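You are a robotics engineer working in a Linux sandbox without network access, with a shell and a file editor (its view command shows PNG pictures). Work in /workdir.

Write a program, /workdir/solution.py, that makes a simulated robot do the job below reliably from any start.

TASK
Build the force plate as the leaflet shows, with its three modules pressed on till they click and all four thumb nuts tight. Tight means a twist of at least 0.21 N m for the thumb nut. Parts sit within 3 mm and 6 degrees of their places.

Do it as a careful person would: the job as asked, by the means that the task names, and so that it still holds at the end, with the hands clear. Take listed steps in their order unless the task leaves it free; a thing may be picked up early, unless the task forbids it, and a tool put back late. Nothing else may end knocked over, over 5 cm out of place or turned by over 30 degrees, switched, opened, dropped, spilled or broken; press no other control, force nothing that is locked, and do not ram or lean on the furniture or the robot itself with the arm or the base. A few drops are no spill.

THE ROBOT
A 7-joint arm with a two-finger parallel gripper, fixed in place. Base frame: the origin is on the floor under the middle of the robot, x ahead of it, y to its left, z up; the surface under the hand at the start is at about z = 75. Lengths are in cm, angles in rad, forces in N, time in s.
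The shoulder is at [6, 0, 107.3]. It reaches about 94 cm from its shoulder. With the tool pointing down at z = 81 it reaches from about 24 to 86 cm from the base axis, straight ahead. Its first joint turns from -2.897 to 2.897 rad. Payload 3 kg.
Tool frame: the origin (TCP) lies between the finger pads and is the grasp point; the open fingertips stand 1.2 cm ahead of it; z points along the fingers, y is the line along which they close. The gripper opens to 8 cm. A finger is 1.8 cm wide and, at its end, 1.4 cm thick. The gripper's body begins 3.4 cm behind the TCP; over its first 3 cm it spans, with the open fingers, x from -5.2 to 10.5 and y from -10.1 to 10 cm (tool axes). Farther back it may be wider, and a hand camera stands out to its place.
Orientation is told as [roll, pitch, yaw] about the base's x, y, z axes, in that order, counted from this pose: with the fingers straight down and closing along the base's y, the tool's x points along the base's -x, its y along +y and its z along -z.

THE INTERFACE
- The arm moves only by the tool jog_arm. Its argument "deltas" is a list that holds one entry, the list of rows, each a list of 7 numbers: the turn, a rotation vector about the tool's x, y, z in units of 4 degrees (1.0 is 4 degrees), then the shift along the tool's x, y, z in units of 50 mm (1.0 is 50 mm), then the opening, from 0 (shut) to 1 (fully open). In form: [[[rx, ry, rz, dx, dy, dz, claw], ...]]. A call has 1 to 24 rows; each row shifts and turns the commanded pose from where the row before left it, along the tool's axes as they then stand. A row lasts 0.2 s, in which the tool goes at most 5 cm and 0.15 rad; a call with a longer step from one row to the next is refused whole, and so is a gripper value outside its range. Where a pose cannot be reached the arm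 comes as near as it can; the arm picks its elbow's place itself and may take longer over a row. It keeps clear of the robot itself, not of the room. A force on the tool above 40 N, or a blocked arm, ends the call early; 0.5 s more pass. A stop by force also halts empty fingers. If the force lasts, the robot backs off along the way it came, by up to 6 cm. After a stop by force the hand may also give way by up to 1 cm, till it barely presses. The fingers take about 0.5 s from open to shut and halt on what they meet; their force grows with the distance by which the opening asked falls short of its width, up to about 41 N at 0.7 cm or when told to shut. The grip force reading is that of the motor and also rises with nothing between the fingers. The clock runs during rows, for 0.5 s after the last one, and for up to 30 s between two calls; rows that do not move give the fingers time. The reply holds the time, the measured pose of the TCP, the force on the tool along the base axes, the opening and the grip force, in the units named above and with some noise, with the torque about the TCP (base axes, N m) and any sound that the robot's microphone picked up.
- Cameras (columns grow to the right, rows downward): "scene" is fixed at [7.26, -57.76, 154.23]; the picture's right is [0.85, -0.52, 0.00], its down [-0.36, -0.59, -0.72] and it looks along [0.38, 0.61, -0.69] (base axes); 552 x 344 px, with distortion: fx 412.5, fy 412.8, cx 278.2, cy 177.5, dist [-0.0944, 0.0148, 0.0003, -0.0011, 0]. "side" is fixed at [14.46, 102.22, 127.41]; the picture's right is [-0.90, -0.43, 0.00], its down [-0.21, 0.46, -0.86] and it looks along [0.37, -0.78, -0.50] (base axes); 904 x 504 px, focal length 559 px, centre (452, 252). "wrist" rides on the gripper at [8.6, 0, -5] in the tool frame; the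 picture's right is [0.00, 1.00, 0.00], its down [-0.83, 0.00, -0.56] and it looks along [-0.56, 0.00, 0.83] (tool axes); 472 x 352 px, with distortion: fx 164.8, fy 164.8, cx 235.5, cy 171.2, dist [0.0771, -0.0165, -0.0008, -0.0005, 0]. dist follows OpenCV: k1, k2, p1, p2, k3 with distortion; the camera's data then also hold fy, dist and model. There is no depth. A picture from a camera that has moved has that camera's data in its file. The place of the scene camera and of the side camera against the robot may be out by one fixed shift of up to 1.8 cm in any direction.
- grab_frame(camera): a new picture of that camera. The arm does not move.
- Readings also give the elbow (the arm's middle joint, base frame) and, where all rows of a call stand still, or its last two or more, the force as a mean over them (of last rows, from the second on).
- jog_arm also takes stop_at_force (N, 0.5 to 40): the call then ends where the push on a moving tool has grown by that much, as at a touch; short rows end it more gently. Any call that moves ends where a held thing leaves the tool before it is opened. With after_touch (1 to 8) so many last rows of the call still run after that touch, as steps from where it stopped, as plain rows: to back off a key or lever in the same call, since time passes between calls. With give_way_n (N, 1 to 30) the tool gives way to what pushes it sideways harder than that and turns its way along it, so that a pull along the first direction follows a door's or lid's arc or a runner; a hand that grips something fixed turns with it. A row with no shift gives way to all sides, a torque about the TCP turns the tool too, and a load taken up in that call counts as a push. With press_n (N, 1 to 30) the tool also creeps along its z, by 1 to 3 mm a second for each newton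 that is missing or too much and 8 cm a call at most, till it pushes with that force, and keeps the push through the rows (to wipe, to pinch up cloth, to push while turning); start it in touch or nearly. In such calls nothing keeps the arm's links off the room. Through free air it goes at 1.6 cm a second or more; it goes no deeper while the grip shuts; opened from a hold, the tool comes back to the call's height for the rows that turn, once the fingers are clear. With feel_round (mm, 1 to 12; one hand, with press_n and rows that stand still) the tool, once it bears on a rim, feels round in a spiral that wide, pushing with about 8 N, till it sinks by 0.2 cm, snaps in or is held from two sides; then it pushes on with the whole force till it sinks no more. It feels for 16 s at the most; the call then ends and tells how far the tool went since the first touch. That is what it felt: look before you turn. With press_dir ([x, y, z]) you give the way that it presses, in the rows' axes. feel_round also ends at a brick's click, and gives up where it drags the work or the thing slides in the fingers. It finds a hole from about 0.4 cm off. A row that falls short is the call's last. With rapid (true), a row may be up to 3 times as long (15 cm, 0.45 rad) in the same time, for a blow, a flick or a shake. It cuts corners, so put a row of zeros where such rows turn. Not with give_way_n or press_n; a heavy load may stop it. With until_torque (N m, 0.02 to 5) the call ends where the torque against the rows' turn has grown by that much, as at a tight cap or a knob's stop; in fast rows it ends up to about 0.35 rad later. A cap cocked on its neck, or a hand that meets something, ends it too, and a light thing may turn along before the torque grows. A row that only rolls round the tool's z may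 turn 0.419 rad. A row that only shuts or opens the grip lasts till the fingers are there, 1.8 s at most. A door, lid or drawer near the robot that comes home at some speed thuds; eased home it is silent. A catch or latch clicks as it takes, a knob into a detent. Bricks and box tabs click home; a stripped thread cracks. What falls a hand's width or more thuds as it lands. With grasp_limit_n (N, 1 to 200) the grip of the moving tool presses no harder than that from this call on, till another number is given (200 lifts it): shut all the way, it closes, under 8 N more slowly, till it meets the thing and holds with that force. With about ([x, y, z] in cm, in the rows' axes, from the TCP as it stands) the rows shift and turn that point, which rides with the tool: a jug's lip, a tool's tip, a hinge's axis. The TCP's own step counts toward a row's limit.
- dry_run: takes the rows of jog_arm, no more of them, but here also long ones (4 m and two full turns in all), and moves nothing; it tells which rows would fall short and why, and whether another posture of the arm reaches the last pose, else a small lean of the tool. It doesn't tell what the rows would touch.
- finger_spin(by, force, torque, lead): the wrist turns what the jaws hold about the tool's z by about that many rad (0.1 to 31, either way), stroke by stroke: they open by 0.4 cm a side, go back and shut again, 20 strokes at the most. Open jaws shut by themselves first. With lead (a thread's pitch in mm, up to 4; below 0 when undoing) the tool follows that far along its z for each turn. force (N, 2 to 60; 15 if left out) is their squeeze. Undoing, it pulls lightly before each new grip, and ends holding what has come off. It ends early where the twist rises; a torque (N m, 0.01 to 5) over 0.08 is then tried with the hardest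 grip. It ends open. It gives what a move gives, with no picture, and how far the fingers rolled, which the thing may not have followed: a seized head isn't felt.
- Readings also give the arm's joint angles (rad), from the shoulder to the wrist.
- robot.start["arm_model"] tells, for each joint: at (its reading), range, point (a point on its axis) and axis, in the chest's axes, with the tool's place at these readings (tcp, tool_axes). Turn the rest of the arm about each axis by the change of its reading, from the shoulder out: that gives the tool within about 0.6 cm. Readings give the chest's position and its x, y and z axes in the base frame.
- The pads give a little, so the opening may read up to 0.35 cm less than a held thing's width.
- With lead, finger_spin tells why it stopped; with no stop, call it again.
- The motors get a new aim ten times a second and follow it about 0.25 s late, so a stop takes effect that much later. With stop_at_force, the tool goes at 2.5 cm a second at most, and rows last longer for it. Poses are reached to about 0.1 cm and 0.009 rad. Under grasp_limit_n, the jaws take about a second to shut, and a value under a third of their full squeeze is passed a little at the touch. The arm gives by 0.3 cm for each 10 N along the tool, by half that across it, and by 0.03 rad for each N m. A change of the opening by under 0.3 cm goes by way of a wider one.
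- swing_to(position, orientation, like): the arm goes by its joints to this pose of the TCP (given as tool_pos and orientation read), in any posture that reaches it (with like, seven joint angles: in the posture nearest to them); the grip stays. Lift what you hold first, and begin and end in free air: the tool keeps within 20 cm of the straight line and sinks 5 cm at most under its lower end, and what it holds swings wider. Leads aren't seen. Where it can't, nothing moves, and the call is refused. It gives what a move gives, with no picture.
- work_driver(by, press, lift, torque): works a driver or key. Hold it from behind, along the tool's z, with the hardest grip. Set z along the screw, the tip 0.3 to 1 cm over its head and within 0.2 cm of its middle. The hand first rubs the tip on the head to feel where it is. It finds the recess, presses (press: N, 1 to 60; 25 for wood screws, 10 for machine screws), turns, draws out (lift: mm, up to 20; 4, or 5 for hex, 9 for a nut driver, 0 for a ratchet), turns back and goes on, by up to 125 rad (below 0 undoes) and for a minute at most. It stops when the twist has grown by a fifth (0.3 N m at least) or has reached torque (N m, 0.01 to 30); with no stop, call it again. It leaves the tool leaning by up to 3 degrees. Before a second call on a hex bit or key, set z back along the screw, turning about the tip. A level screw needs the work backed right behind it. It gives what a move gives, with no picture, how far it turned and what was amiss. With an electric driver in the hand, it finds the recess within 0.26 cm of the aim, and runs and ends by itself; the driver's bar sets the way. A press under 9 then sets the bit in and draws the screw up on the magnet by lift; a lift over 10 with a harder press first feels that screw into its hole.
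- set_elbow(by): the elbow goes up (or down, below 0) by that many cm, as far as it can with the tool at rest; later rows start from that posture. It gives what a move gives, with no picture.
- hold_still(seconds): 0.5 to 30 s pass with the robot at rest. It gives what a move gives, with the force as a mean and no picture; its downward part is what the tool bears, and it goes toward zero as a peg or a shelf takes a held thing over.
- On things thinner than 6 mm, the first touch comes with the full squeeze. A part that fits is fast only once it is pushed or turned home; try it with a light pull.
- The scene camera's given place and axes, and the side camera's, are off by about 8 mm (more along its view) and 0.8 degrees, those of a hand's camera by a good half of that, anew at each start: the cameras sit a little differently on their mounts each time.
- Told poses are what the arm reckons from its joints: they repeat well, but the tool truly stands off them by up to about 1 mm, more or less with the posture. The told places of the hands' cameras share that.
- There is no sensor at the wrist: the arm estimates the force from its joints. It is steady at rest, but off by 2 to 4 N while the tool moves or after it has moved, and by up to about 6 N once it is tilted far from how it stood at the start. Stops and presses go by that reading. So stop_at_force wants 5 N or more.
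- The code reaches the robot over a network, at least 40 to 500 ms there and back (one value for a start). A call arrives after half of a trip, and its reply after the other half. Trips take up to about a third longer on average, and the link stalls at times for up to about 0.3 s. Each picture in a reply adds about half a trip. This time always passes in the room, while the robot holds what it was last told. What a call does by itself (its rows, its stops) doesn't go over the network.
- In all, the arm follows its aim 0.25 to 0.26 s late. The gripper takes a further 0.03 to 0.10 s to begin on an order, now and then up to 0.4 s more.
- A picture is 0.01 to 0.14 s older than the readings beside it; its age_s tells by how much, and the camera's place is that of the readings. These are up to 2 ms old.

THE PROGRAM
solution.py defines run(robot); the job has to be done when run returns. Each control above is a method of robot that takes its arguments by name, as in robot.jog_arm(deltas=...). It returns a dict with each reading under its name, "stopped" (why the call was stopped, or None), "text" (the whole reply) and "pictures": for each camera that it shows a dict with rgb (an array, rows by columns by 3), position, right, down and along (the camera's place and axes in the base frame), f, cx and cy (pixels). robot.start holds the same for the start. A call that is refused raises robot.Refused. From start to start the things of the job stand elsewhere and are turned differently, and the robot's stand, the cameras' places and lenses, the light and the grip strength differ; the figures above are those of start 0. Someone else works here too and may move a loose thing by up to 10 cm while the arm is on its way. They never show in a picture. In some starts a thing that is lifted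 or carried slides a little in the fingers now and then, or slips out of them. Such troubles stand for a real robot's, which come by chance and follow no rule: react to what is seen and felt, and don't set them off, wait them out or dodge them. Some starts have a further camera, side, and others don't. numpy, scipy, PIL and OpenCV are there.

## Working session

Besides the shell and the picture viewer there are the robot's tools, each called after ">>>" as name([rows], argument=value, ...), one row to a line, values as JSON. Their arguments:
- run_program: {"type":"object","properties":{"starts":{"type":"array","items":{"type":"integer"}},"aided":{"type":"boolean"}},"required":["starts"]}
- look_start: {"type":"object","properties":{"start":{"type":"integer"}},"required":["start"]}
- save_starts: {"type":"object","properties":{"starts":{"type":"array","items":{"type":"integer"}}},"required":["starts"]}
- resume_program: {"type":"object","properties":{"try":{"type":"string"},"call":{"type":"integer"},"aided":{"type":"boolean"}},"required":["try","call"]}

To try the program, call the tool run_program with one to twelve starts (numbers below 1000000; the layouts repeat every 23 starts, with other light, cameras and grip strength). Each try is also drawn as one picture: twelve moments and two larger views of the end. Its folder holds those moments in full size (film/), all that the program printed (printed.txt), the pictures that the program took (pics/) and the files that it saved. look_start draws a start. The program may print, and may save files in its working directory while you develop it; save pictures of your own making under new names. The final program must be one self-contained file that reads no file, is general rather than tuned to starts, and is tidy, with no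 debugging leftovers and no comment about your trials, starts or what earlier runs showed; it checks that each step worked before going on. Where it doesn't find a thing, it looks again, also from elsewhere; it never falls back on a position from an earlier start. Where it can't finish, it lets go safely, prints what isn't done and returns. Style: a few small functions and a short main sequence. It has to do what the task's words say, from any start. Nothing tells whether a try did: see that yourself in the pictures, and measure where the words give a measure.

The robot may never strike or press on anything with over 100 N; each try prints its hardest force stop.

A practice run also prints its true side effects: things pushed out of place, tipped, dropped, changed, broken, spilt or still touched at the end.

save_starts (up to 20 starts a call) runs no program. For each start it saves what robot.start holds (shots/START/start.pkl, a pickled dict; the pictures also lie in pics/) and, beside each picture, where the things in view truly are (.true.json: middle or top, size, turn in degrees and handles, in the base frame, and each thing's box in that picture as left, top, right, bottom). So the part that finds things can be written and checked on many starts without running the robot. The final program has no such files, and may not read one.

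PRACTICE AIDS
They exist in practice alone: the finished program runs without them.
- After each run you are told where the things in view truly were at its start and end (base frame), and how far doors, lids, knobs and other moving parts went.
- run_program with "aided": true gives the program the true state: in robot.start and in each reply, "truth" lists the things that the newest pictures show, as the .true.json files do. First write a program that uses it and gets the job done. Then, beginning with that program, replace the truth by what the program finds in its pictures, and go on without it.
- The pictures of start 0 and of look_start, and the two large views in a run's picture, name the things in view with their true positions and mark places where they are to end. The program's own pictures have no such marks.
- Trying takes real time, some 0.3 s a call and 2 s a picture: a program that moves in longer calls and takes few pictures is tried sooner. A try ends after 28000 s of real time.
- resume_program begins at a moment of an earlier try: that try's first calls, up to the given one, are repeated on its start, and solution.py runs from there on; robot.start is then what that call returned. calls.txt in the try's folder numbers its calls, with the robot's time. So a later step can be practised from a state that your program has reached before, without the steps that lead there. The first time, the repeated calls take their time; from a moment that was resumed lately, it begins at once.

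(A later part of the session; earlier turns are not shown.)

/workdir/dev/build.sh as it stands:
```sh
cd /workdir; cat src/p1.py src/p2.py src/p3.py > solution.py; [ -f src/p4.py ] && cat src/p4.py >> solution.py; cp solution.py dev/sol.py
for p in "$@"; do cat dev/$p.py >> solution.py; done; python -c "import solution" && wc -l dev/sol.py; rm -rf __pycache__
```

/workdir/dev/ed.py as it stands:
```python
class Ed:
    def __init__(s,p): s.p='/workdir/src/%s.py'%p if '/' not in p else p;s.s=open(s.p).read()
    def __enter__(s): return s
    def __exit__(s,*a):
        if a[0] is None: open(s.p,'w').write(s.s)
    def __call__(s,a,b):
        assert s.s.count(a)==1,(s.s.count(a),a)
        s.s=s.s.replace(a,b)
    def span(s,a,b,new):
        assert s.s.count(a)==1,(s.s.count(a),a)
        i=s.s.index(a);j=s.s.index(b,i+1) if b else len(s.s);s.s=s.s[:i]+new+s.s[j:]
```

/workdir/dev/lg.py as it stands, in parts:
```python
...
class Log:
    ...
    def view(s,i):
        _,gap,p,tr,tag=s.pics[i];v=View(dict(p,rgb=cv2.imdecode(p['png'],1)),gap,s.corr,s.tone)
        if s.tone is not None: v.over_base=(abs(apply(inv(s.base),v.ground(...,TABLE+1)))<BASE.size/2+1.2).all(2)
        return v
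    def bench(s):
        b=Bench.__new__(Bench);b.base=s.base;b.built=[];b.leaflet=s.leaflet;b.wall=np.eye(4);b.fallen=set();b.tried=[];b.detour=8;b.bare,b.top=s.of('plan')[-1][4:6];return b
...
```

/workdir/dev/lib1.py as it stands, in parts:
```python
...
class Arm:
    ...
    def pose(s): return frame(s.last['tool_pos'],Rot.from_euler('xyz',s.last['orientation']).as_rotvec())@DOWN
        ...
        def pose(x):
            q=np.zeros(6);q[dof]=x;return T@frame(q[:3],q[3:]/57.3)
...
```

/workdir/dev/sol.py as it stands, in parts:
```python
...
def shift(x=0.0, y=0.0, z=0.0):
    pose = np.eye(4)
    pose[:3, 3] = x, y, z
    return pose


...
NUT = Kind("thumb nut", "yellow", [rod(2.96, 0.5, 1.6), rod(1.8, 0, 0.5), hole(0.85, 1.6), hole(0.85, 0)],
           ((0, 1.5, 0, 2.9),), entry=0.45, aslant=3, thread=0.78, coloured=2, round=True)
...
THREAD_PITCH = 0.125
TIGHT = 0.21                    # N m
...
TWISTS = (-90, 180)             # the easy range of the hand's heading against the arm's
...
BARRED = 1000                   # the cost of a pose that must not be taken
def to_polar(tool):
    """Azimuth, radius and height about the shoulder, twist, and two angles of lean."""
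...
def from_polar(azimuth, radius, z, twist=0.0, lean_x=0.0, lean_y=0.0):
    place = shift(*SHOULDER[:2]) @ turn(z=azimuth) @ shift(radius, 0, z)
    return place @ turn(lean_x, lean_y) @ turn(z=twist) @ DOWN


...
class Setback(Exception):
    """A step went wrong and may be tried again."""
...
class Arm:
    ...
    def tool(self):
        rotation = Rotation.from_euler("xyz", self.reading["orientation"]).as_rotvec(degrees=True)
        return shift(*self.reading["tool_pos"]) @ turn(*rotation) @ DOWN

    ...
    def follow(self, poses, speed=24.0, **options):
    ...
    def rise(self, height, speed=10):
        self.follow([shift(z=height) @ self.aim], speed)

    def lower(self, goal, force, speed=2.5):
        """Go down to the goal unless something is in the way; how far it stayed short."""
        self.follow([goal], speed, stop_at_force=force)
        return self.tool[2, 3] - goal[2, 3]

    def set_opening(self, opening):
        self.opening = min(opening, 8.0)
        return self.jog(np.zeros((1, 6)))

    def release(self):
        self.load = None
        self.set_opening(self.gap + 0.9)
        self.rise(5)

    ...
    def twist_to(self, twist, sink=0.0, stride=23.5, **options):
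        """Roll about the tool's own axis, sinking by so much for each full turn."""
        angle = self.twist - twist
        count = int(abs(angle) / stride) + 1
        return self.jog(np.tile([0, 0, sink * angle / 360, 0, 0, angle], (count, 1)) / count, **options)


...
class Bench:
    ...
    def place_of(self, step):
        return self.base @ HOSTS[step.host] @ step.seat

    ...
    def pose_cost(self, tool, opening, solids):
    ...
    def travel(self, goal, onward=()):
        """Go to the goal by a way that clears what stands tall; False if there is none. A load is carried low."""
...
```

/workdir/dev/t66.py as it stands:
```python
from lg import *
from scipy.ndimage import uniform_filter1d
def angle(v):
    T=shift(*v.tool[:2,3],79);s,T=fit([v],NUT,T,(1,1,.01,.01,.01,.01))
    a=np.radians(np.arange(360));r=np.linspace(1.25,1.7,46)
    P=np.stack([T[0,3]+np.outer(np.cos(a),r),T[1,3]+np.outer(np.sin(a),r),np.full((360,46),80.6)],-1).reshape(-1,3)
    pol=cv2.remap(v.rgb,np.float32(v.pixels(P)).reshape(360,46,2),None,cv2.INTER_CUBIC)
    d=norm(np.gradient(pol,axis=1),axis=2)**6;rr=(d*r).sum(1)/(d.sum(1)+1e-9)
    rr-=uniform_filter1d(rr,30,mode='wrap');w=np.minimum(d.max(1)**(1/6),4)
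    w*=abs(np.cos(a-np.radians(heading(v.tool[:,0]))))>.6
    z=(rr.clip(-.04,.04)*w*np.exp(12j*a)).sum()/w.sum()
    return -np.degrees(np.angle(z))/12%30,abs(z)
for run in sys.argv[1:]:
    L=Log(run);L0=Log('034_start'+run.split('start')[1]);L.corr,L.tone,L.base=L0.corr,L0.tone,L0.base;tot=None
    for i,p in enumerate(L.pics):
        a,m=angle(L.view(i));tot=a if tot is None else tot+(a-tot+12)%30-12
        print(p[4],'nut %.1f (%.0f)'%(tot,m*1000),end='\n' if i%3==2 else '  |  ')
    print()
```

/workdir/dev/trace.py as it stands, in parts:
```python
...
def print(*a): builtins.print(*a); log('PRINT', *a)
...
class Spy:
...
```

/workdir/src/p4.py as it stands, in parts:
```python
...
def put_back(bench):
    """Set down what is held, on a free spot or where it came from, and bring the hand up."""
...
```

>>> resume_program(try="034_start120", call=236, aided=true)

```text
start 120: the program ran to its end; ended at 432 s after 87 calls; force stops 0; side effects: none; picture: runs/038_start120/film.png
truly, at the start (base frame, cm): force plate base middle [50.2, 49.6, 77.6], turned -45.0 degrees; load ring middle [40.3, 29.5, 76.1], turned -24.0 degrees; load ring middle [91.4, 13.1, 76.1], turned 141.0 degrees; load ring middle [74.6, 18.5, 76.1], turned 88.0 degrees; load ring middle [71.3, 4.9, 76.1], turned -141.0 degrees; deck plate middle [13.1, 76.5, 76.6], turned 103.0 degrees; fence peg middle [73.2, 49.3, 76.8], turned 159.0 degrees; fence peg middle [69.6, 55.2, 76.8], turned 82.0 degrees; fence peg middle [64.9, 21.2, 76.8], turned 23.0 degrees; fence peg middle [63.3, 10.6, 76.8], turned 48.0 degrees; vibration sensor middle [65.6, 53.7, 77.1], turned 13.0 degrees; vibration sensor middle [53.5, 18.6, 77.1], turned 170.0 degrees; backing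 board middle [28.7, 59.9, 75.6], turned 50.0 degrees; pine test piece middle [54.2, 66.6, 77.2], turned -46.0 degrees; amplifier module middle [39.2, 38.8, 75.9], turned 176.0 degrees; battery module middle [73.3, 10.8, 76.5], turned 117.0 degrees
truly, at the end (base frame, cm): force plate base middle [50.2, 49.6, 77.6], turned -45.0 degrees; load ring middle [47.2, 61.4, 77.3], turned -39.0 degrees; load ring middle [56.2, 40.7, 77.3], turned -39.0 degrees; load ring middle [41.3, 55.4, 77.3], turned 134.0 degrees; load ring middle [62.0, 46.6, 77.3], turned -97.0 degrees; deck plate middle [51.6, 50.9, 80.0], turned -45.0 degrees; fence peg middle [73.2, 49.3, 76.8], turned 159.0 degrees; fence peg middle [69.6, 55.2, 76.8], turned 82.0 degrees; fence peg middle [64.9, 21.2, 76.8], turned 23.0 degrees; fence peg middle [63.3, 10.6, 76.8], turned 48.0 degrees; vibration sensor middle [65.6, 53.7, 77.1], turned 13.0 degrees; vibration sensor middle [53.5, 18.6, 77.1], turned 170.0 degrees; backing board middle [28.7, 59.9, 75.6], turned 50.0 degrees; pine test piece middle [54.2, 66.6, 77.2], turned -46.0 degrees; amplifier module middle [51.6, 51.0, 77.1], turned 135.0 degrees; battery module middle [73.3, 10.8, 76.5], turned 117.0 degrees
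```

```bash
cd /workdir/dev; python t66.py 037_start111 038_start120
```

```text
 hand 50.2 T 0.23 gap 2.86 nut 10.5 (10)  |   hand 54.1 T 0.11 gap 2.86 nut 14.2 (10)  |   hand 58.3 T 0.19 gap 2.86 nut 18.6 (9)
 hand 62.2 T 0.15 gap 2.86 nut 21.7 (9)  |   hand 66.2 T 0.23 gap 2.86 nut 26.4 (9)  |   hand 70.1 T 0.28 gap 2.86 nut 30.3 (10)
 hand 74.3 T 0.30 gap 2.86 nut 34.7 (9)  |   hand 78.2 T 0.07 gap 2.86 nut 38.4 (10)  |   hand 82.3 T 0.03 gap 2.86 nut 42.3 (9)
 hand 86.2 T 0.15 gap 2.86 nut 46.0 (9)  |   hand 90.3 T 0.13 gap 2.86 nut 49.7 (10)  |   hand 94.0 T 0.11 gap 2.86 nut 54.1 (10)
 hand 98.2 T 0.25 gap 2.86 nut 58.4 (10)  |   hand 102.2 T 0.17 gap 2.86 nut 61.4 (10)  |   hand 106.3 T 0.32 gap 2.86 nut 65.2 (10)
 hand 110.1 T 0.27 gap 2.86 nut 69.2 (10)  |   hand 114.0 T 0.30 gap 2.86 nut 73.0 (9)  |   hand 118.0 T 0.16 gap 2.86 nut 77.3 (10)
 hand 122.2 T 0.21 gap 2.86 nut 81.6 (10)  |   hand 126.2 T 0.27 gap 2.86 nut 85.8 (9)  |   hand 130.0 T 0.32 gap 2.86 nut 89.1 (9)
 hand 134.3 T 0.20 gap 2.86 nut 93.7 (10)  |   hand 137.9 T 0.20 gap 2.86 nut 97.1 (10)  |   hand 142.1 T 0.06 gap 2.86 nut 101.3 (10)
 hand 146.1 T 0.26 gap 2.86 nut 105.8 (10)  |   hand 149.9 T 0.09 gap 2.86 nut 109.2 (11)  |   hand 154.3 T 0.27 gap 2.86 nut 113.1 (11)
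 hand 158.0 T 0.11 gap 2.86 nut 116.2 (8)  |   hand 162.3 T 0.29 gap 2.86 nut 121.7 (11)  |   hand 165.8 T 0.33 gap 2.86 nut 125.1 (9)
 hand 170.2 T 0.28 gap 2.86 nut 131.4 (9)  |   hand 174.1 T 0.18 gap 2.86 nut 134.5 (12)  |   hand 177.9 T 0.14 gap 2.86 nut 137.7 (9)
 hand 182.0 T 0.23 gap 2.86 nut 144.1 (9)  |   hand 186.1 T 0.20 gap 2.86 nut 145.4 (10)  |   hand 190.0 T 0.14 gap 2.86 nut 150.1 (7)
 hand 193.7 T 0.12 gap 2.86 nut 153.8 (9)  |   hand 198.0 T 0.21 gap 2.86 nut 157.7 (9)  |   hand 201.6 T 0.33 gap 2.86 nut 161.3 (10)
 hand 205.8 T 0.35 gap 2.86 nut 164.7 (10)  |   hand 209.8 T 0.25 gap 2.86 nut 168.0 (11)  |   hand 213.6 T 0.44 gap 2.91 nut 168.0 (12)
 hand 217.6 T 0.37 gap 2.92 nut 168.6 (9)  |   hand 221.9 T 0.23 gap 2.95 nut 169.6 (8)  |   hand 225.8 T 0.36 gap 2.95 nut 166.5 (4)
 hand 230.1 T 0.27 gap 2.92 nut 167.3 (11)  |   hand 233.9 T 0.21 gap 2.91 nut 166.3 (12)  |   hand 237.9 T 0.16 gap 2.86 nut 168.6 (10)
 hand 241.5 T 0.53 gap 2.86 nut 169.4 (13)  |   hand 245.9 T 0.44 gap 2.91 nut 169.4 (9)  |   hand 249.6 T 0.43 gap 2.94 nut 171.3 (10)
open hand 249.8 T 0.26 gap 3.84 nut 171.6 (9)  |  open hand 254.3 T 0.17 gap 3.84 nut 168.4 (12)  |  open hand 257.8 T 0.04 gap 3.84 nut 169.7 (10)
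open hand 261.8 T 0.16 gap 3.84 nut 169.5 (11)  |  open hand 265.8 T 0.19 gap 3.84 nut 168.2 (9)  |  open hand 270.3 T 0.09 gap 3.84 nut 168.9 (9)

 hand 39.8 T -0.17 gap 2.85 nut 26.3 (7)  |   hand 44.0 T -0.16 gap 2.85 nut 30.3 (7)  |   hand 47.8 T -0.01 gap 2.85 nut 34.5 (8)
 hand 51.9 T -0.14 gap 2.85 nut 38.5 (7)  |   hand 55.9 T -0.25 gap 2.85 nut 42.3 (7)  |   hand 60.0 T -0.20 gap 2.85 nut 49.6 (9)
 hand 63.8 T -0.19 gap 2.85 nut 48.1 (3)  |   hand 68.1 T -0.17 gap 2.85 nut 58.0 (9)  |   hand 72.1 T -0.18 gap 2.85 nut 59.3 (7)
 hand 75.8 T -0.12 gap 2.85 nut 63.5 (5)  |   hand 79.9 T -0.12 gap 2.85 nut 67.7 (7)  |   hand 83.7 T -0.16 gap 2.85 nut 71.4 (8)
 hand 87.9 T -0.14 gap 2.85 nut 75.3 (8)  |   hand 91.9 T -0.09 gap 2.85 nut 78.8 (9)  |   hand 95.8 T 0.01 gap 2.85 nut 83.7 (8)
 hand 99.6 T -0.08 gap 2.85 nut 85.3 (10)  |   hand 103.3 T 0.17 gap 2.85 nut 89.8 (9)  |   hand 107.5 T 0.16 gap 2.85 nut 92.2 (10)
 hand 111.4 T 0.35 gap 2.85 nut 93.7 (9)  |   hand 115.1 T 0.16 gap 2.85 nut 98.3 (11)  |   hand 119.2 T 0.07 gap 2.88 nut 100.1 (9)
 hand 123.0 T 0.06 gap 2.91 nut 101.6 (9)  |   hand 127.4 T 0.12 gap 2.91 nut 100.6 (10)  |   hand 131.5 T 0.15 gap 2.91 nut 101.2 (12)
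 hand 135.6 T -0.27 gap 2.91 nut 102.1 (9)  |   hand 140.0 T -0.23 gap 2.85 nut 101.7 (8)  |   hand 143.6 T -0.12 gap 2.85 nut 101.0 (10)
 hand 147.0 T 0.36 gap 2.85 nut 100.8 (6)  |   hand 150.7 T 0.08 gap 2.88 nut 99.2 (5)  |   hand 155.3 T 0.31 gap 2.91 nut 101.1 (11)
 hand 159.6 T 0.17 gap 2.91 nut 101.8 (13)  |   hand 163.5 T 0.04 gap 2.91 nut 101.7 (10)  |   hand 168.0 T -0.26 gap 2.91 nut 104.4 (10)
 hand 171.9 T -0.32 gap 2.85 nut 105.6 (13)  |   hand 175.5 T 0.11 gap 2.85 nut 103.6 (10)  |   hand 179.0 T 0.06 gap 2.85 nut 101.4 (6)
 hand 183.2 T 0.32 gap 2.88 nut 102.2 (4)  |  open hand 183.0 T -0.06 gap 3.78 nut 101.8 (7)  |  open hand 187.8 T 0.00 gap 3.78 nut 103.8 (10)
open hand 191.6 T -0.04 gap 3.78 nut 103.9 (11)  |  open hand 195.6 T -0.14 gap 3.78 nut 103.5 (7)  |  open hand 199.6 T -0.18 gap 3.78 nut 102.3 (11)
open hand 203.7 T -0.21 gap 3.78 nut 104.5 (10)  |  
```

```bash
cd /workdir/dev; grep -c heard ../runs/03[678]*/out.txt
cat > probe3.py <<'EOF'

def run(robot):
    robot = Spy(robot); arm = Arm(robot); rng = np.random.default_rng(1)
    az, rad = to_polar(arm.tool)[:2]
    over = lambda tw, h=1.9: from_polar(az, rad, 79 + h, tw)
    def pic(tag=''):
        _tag[0] = tag; robot.grab_frame(camera='wrist')
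    def stroke(tag, angle, stride=16, **kw):
        arm.follow([over(arm.twist)], speed=6); arm.set_opening(0); t = arm.twist
        s = arm.twist_to(max(t - angle, -90), 0, stride, **kw); arm.set_opening(3.8)
        if tag: pic('%s%.0f' % (tag, t - arm.twist) if s else tag)
    stroke('', 40 if arm.tool[1, 3] > 50 else 140)
    for trial in range(6):
        arm.twist_to(rng.uniform(150, 180))
        stroke('\nU', 150, until_torque=.26)
        for _ in range(2): stroke('u', 80, until_torque=.26)
        for _ in range(3):
            if arm.twist < 20: arm.twist_to(rng.uniform(150, 180))
            stroke('P', rng.uniform(85, 94), 23.5)
        if arm.twist > 90: arm.twist_to(60)
        stroke('', -75)
EOF
bash build.sh trace probe3
cat > t67.py <<'EOF'
import sys
args=sys.argv[1:];sys.argv=sys.argv[:1]
from t66 import *
for run in args:
    s=run.split('start')[1];L=Log(run);L0=Log('034_start'+s);L.corr,L.tone,L.base=L0.corr,L0.tone,L0.base
    for i,p in enumerate(L.pics):
        a,m=angle(L.view(i));print('%s: %.1f%s'%(p[4],(a-{'111':8.5,'120':20}[s])%30,'?'*(m<.006)),end='  ')
    print()
EOF
sed -i "s/'?'\*(m<.006)/'?'*bool(m<.006)/" t67.py
```

```text
../runs/036_start111/out.txt:0
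../runs/037_start111/out.txt:0
../runs/038_start120/out.txt:0
1630 dev/sol.py
```

>>> resume_program(try="034_start111", call=264)

```text
start 111: the program ran to its end; ended at 723 s after 223 calls; force stops 2, the hardest at 40 N; side effects: none; picture: runs/039_start111/film.png
truly, at the start (base frame, cm): force plate base middle [45.9, 38.9, 77.6], turned -45.0 degrees; load ring middle [37.6, 18.0, 76.1], turned 0.0 degrees; load ring middle [54.0, 14.7, 76.1], turned 131.0 degrees; load ring middle [58.6, 23.1, 76.1], turned -9.0 degrees; load ring middle [66.9, -6.8, 76.1], turned 89.0 degrees; deck plate middle [26.6, 74.1, 78.0], turned 51.0 degrees; fence peg middle [53.8, 6.1, 76.8], turned -57.0 degrees; fence peg middle [81.9, 25.6, 76.8], turned 14.0 degrees; fence peg middle [79.3, 10.2, 76.8], turned 128.0 degrees; fence peg middle [79.3, 35.4, 76.8], turned 101.0 degrees; vibration sensor middle [72.2, 12.1, 77.1], turned -98.0 degrees; vibration sensor middle [72.9, -0.2, 77.1], turned 1.0 degrees; backing board middle [8.5, 61.6, 75.6], turned -103.0 degrees; pine test piece middle [22.1, 41.0, 77.2], turned 133.0 degrees; amplifier module middle [62.4, 2.9, 75.9], turned 94.0 degrees; battery module middle [68.5, 17.9, 76.5], turned 22.0 degrees
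truly, at the end (base frame, cm): force plate base middle [45.7, 38.8, 77.6], turned -44.0 degrees; load ring middle [51.6, 29.9, 77.3], turned 75.0 degrees; load ring middle [36.6, 44.6, 77.3], turned 177.0 degrees; load ring middle [42.4, 50.6, 77.3], turned 21.0 degrees; load ring middle [57.4, 35.9, 77.3], turned 120.0 degrees; deck plate middle [47.1, 40.2, 80.0], turned -44.0 degrees; fence peg middle [53.8, 6.1, 76.8], turned -57.0 degrees; fence peg middle [81.9, 25.6, 76.8], turned 14.0 degrees; fence peg middle [79.3, 10.2, 76.8], turned 128.0 degrees; fence peg middle [79.3, 35.4, 76.8], turned 101.0 degrees; vibration sensor middle [72.2, 12.1, 77.1], turned -98.0 degrees; vibration sensor middle [72.9, -0.2, 77.1], turned 1.0 degrees; backing board middle [8.5, 61.6, 75.6], turned -103.0 degrees; pine test piece middle [22.1, 41.0, 77.2], turned 133.0 degrees; battery module middle [68.5, 17.9, 76.5], turned 22.0 degrees; radio module middle [76.2, 6.6, 76.3], turned 0.0 degrees
```

>>> resume_program(try="034_start120", call=236)

```text
start 120: the program ran to its end; ended at 580 s after 220 calls; force stops 0; side effects: none; picture: runs/040_start120/film.png
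truly, at the start (base frame, cm): force plate base middle [50.2, 49.6, 77.6], turned -45.0 degrees; load ring middle [40.3, 29.5, 76.1], turned -24.0 degrees; load ring middle [91.4, 13.1, 76.1], turned 141.0 degrees; load ring middle [74.6, 18.5, 76.1], turned 88.0 degrees; load ring middle [71.3, 4.9, 76.1], turned -141.0 degrees; deck plate middle [13.1, 76.5, 76.6], turned 103.0 degrees; fence peg middle [73.2, 49.3, 76.8], turned 159.0 degrees; fence peg middle [69.6, 55.2, 76.8], turned 82.0 degrees; fence peg middle [64.9, 21.2, 76.8], turned 23.0 degrees; fence peg middle [63.3, 10.6, 76.8], turned 48.0 degrees; vibration sensor middle [65.6, 53.7, 77.1], turned 13.0 degrees; vibration sensor middle [53.5, 18.6, 77.1], turned 170.0 degrees; backing board middle [28.7, 59.9, 75.6], turned 50.0 degrees; pine test piece middle [54.2, 66.6, 77.2], turned -46.0 degrees; amplifier module middle [39.2, 38.8, 75.9], turned 176.0 degrees; battery module middle [73.3, 10.8, 76.5], turned 117.0 degrees
truly, at the end (base frame, cm): force plate base middle [50.1, 49.6, 77.6], turned -45.0 degrees; load ring middle [47.1, 61.3, 77.3], turned -39.0 degrees; load ring middle [56.1, 40.6, 77.3], turned -39.0 degrees; load ring middle [41.2, 55.4, 77.3], turned 134.0 degrees; load ring middle [61.9, 46.6, 77.3], turned -96.0 degrees; deck plate middle [51.6, 50.9, 80.0], turned -45.0 degrees; fence peg middle [73.2, 49.3, 76.8], turned 159.0 degrees; fence peg middle [69.6, 55.2, 76.8], turned 82.0 degrees; fence peg middle [64.9, 21.2, 76.8], turned 23.0 degrees; fence peg middle [63.3, 10.6, 76.8], turned 48.0 degrees; vibration sensor middle [65.6, 53.7, 77.1], turned 13.0 degrees; vibration sensor middle [53.5, 18.6, 77.1], turned 170.0 degrees; backing board middle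 [28.7, 59.9, 75.6], turned 50.0 degrees; pine test piece middle [54.2, 66.6, 77.2], turned -46.0 degrees; amplifier module middle [51.5, 51.0, 77.1], turned 135.0 degrees; battery module middle [73.3, 10.8, 76.5], turned 117.0 degrees
```

```bash
cd /workdir/dev; python t67.py 039_start111 040_start120; grep heard ../runs/039*/out.txt ../runs/040*/out.txt | cut -c1-250
```

```text
U140: 12.4  u30: 13.4  u1: 13.1  P: 18.0  P: 21.7  P: 22.7  
U8: 20.3  u: 22.4  u13: 21.8  P48: 23.5  P: 23.2  P: 24.5  
U: 23.5  u: 25.4  u11: 24.4  P: 24.4  P: 25.9  P: 25.1  
U0: 23.9  u56: 24.0  u1: 24.0  P: 25.2  P: 24.9  P: 25.5  
U94: 26.1  u: 28.9  u7: 27.9  P: 26.6  P: 28.2  P: 19.5  
U54: 25.6  u26: 26.0  u0: 25.8  P: 29.5  P: 27.2  P: 28.4  

U72: 23.9  u2: 23.9  u1: 23.6  P: 23.8  P: 23.7  P: 25.2  
U65: 21.4  u2: 22.2  u3: 22.0  P: 24.4  P: 25.3  P: 26.6  
U48: 18.8  u1: 22.4  u2: 22.4?  P: 25.2  P: 25.2  P: 26.3  
U59: 14.7?  u4: 18.3  u3: 21.7  P: 23.6  P: 23.8  P: 24.3  
U50: 13.8  u1: 4.8  u22: 20.7  P: 24.3  P: 24.4  P: 24.5  
U71: 17.7  u2: 19.8  u3: 21.1  P: 24.6  P: 24.1  P: 25.4  
```

```bash
cd /workdir/runs; grep -B2 -A1 "passed its limit" 039_start111/out.txt | cut -c1-420
```

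```text
 #58 1  522.0 [37.17, 44.35, 80.9] [-0.003, 0.002, 2.227] F [-0.8, -0.7, -1.6] T [0.23, -0.01, 0.15] g 3.81 0.0 q [0.2, 2.2, -0.2, 0.5, -1.1]   (0.7s)
 #59 1  523.5 [37.09, 44.28, 80.91] [0.002, 0.0, 2.229] F [-1.1, -2.9, -0.1] T [-0.11, 0.36, 0.19] g 2.91 20.6 q [0.2, 2.2, -0.2, 0.5, -1.1]   (2.3s)
 #60 4  525.0 [36.9, 44.29, 80.82] [0.002, 0.001, 1.396] F [-0.8, 0.1, -0.7] T [0.25, -0.09, 0.07] g 2.91 21.6 q [0.1, 2.2, -0.1, 0.5, -0.4] stopped in row 4: the force on the tool passed its limit at 40 N (the readings are from after the stop)  (4.0s)
 #61 1  526.1 [36.91, 44.29, 80.81] [0.0, 0.003, 1.396] F [0.1, -0.2, -0.6] T [0.24, -0.16, 0.03] g 3.81 0.1 q [0.1, 2.2, -0.1, 0.5, -0.4]   (2.2s)
--
 #110 PIC 17 (1.0s)
 #111 1  588.8 [37.24, 44.6, 80.98] [-0.004, -0.003, 2.306] F [0.5, -1.2, -1.0] T [0.3, 0.03, 0.28] g 3.76 0.1 q [0.3, 2.2, -0.3, 0.5, -1.1]   (0.8s)
 #112 1  589.8 [36.91, 44.32, 80.9] [0.007, -0.002, 2.307] F [-2.6, -3.8, -0.3] T [0.39, -0.1, 0.13] g 2.86 20.5 q [0.3, 2.2, -0.3, 0.5, -1.1] stopped in row 1: the force on the tool passed its limit at 40 N (the readings are from after the stop)  (1.9s)
 #113 5  591.6 [37.0, 44.51, 80.87] [0.002, -0.004, -2.672] F [0.9, 2.3, 0.3] T [0.28, 0.01, -0.01] g 2.95 21.1 q [0.6, 2.2, -0.6, 0.5, -2.3]   (4.5s)
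```

```bash
cd /workdir; cat > /tmp/e.py <<'EOF'
from ed import Ed
with Ed('p4') as e:
    e.span('def tighten(bench, step):','def make_fast','''def free_arc(bench, spot):
    """The ends of the widest range of twist through which the hand can turn at this polar position."""
    twists, solids = np.arange(TWISTS[0], TWISTS[1] + 1, 15), bench.solids()
    free = twists[[bench.pose_cost(from_polar(*spot, twist), NUT_OPENING, solids) < BARRED for twist in twists]]
    arc = max(np.split(free, np.flatnonzero(np.diff(free) > 15) + 1), key=len)
    if len(arc) < 3:
        raise Setback("the hand has no room to turn it")
    return arc[0], arc[-1]


def stroke(arm, spot, arc, angle, **options):
    """Grip a nut, turn it by up to this angle and let go: (how far the hand turned, why it was stopped)."""
    if arm.twist < arc[0] + 85:
        arm.twist_to(arc[1])
    start = arm.twist
    arm.follow([from_polar(*spot, start)], speed=6)
    arm.set_opening(0)
    if abs(arm.gap - NUT.grips[0][3]) > 0.3:
        arm.release()
        raise Setback("it has left its stud")
    stopped = arm.twist_to(max(start - angle, arc[0]), **options)
    arm.set_opening(NUT_OPENING)
    return start - arm.twist, stopped


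def tighten(bench, step):
    """Screw a nut down till it resists three times running, then pull it up with the fingers slipping."""
    arm, spot = bench.arm, to_polar(shift(z=1.9) @ bench.place_of(step))[:3]
    arc = free_arc(bench, spot)
    tool, arm.opening = from_polar(*spot, arc[1]), NUT_OPENING
    if not bench.travel(shift(z=3.1) @ tool) or arm.lower(tool, 10) > 0.4:
        raise Setback("the hand cannot get round it")
    turns_left, stops, resisted = NUT.thread / THREAD_PITCH, 0, False
    while turns_left > -1.5 and stops < 3:
        angle, stopped = stroke(arm, spot, arc, 360, sink=THREAD_PITCH, stride=16, until_torque=TIGHT + 0.05)
        turns_left -= max(angle, 20) / 360
        stops = stops * (angle < 75) + 1 if stopped and turns_left < 2 else 0
        resisted |= stops > 0
    for count in range(1, 7):
        _, stopped = stroke(arm, spot, arc, 90)
        if count >= 3 and not stopped:      # a stop can jerk the nut back, so the last stroke must run through
            break
    arm.rise(4)
    if not resisted:
        raise Setback("it turns without getting tight")


''')
    e('bench.pose_cost(tool, 3.8, solids) < BARRED, poses)','bench.pose_cost(tool, NUT_OPENING, solids) < BARRED, poses)')
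    e('''    with suppress(Setback):
        put_back(bench)''','''    with suppress(Setback, robot.Refused):
        put_back(bench)''')
    e.s=e.s.replace('*spot','*place').replace('bench, spot','bench, place').replace('arm, spot','arm, place')
with Ed('p1') as e:
    e('THREAD_PITCH = 0.125\n','THREAD_PITCH = 0.125\nNUT_OPENING = 3.8               # with this opening the fingers go freely round a nut\n')
with Ed('p2') as e:
    e('''        ways = [(pose @ spin)[:3, axis] for spin in kind.spins] if pose[2, 2] < -0.9 else np.outer((1, -1), pose[:3, axis])
''','''        ways = np.outer((1, -1), pose[:3, axis])
        if pose[2, 2] < -0.9:
            ways = [(pose @ spin)[:3, axis] for spin in kind.spins]
''')
EOF
cd dev; PYTHONPATH=. python /tmp/e.py; grep -n "spot" ../src/p4.py; awk 'length>120{print FILENAME": "FNR": "length}' ../src/*.py
cat > nutpics.py <<'EOF'

_stroke = stroke
def stroke(arm, place, arc, angle, **k):
    r = _stroke(arm, place, arc, angle, **k)
    if r[1] or angle == 90:
        old = _tag[0]; _tag[0] = 'NUT%s%s' % ('P' if angle == 90 else 'u', '%.0f' % r[0] if r[1] else ''); arm.robot.grab_frame(camera='wrist'); _tag[0] = old
    return r
EOF
bash build.sh trace skip nutpics
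```

```text
72:    """Set the held part down on a free spot, so that it can be taken in a better way."""
74:    target = carry(bench, resting_poses(bench, grasp, bench.free_spot(), bench.solids()), 3)
81:    """Set down what is held, on a free spot or where it came from, and bring the hand up."""
1647 dev/sol.py
```

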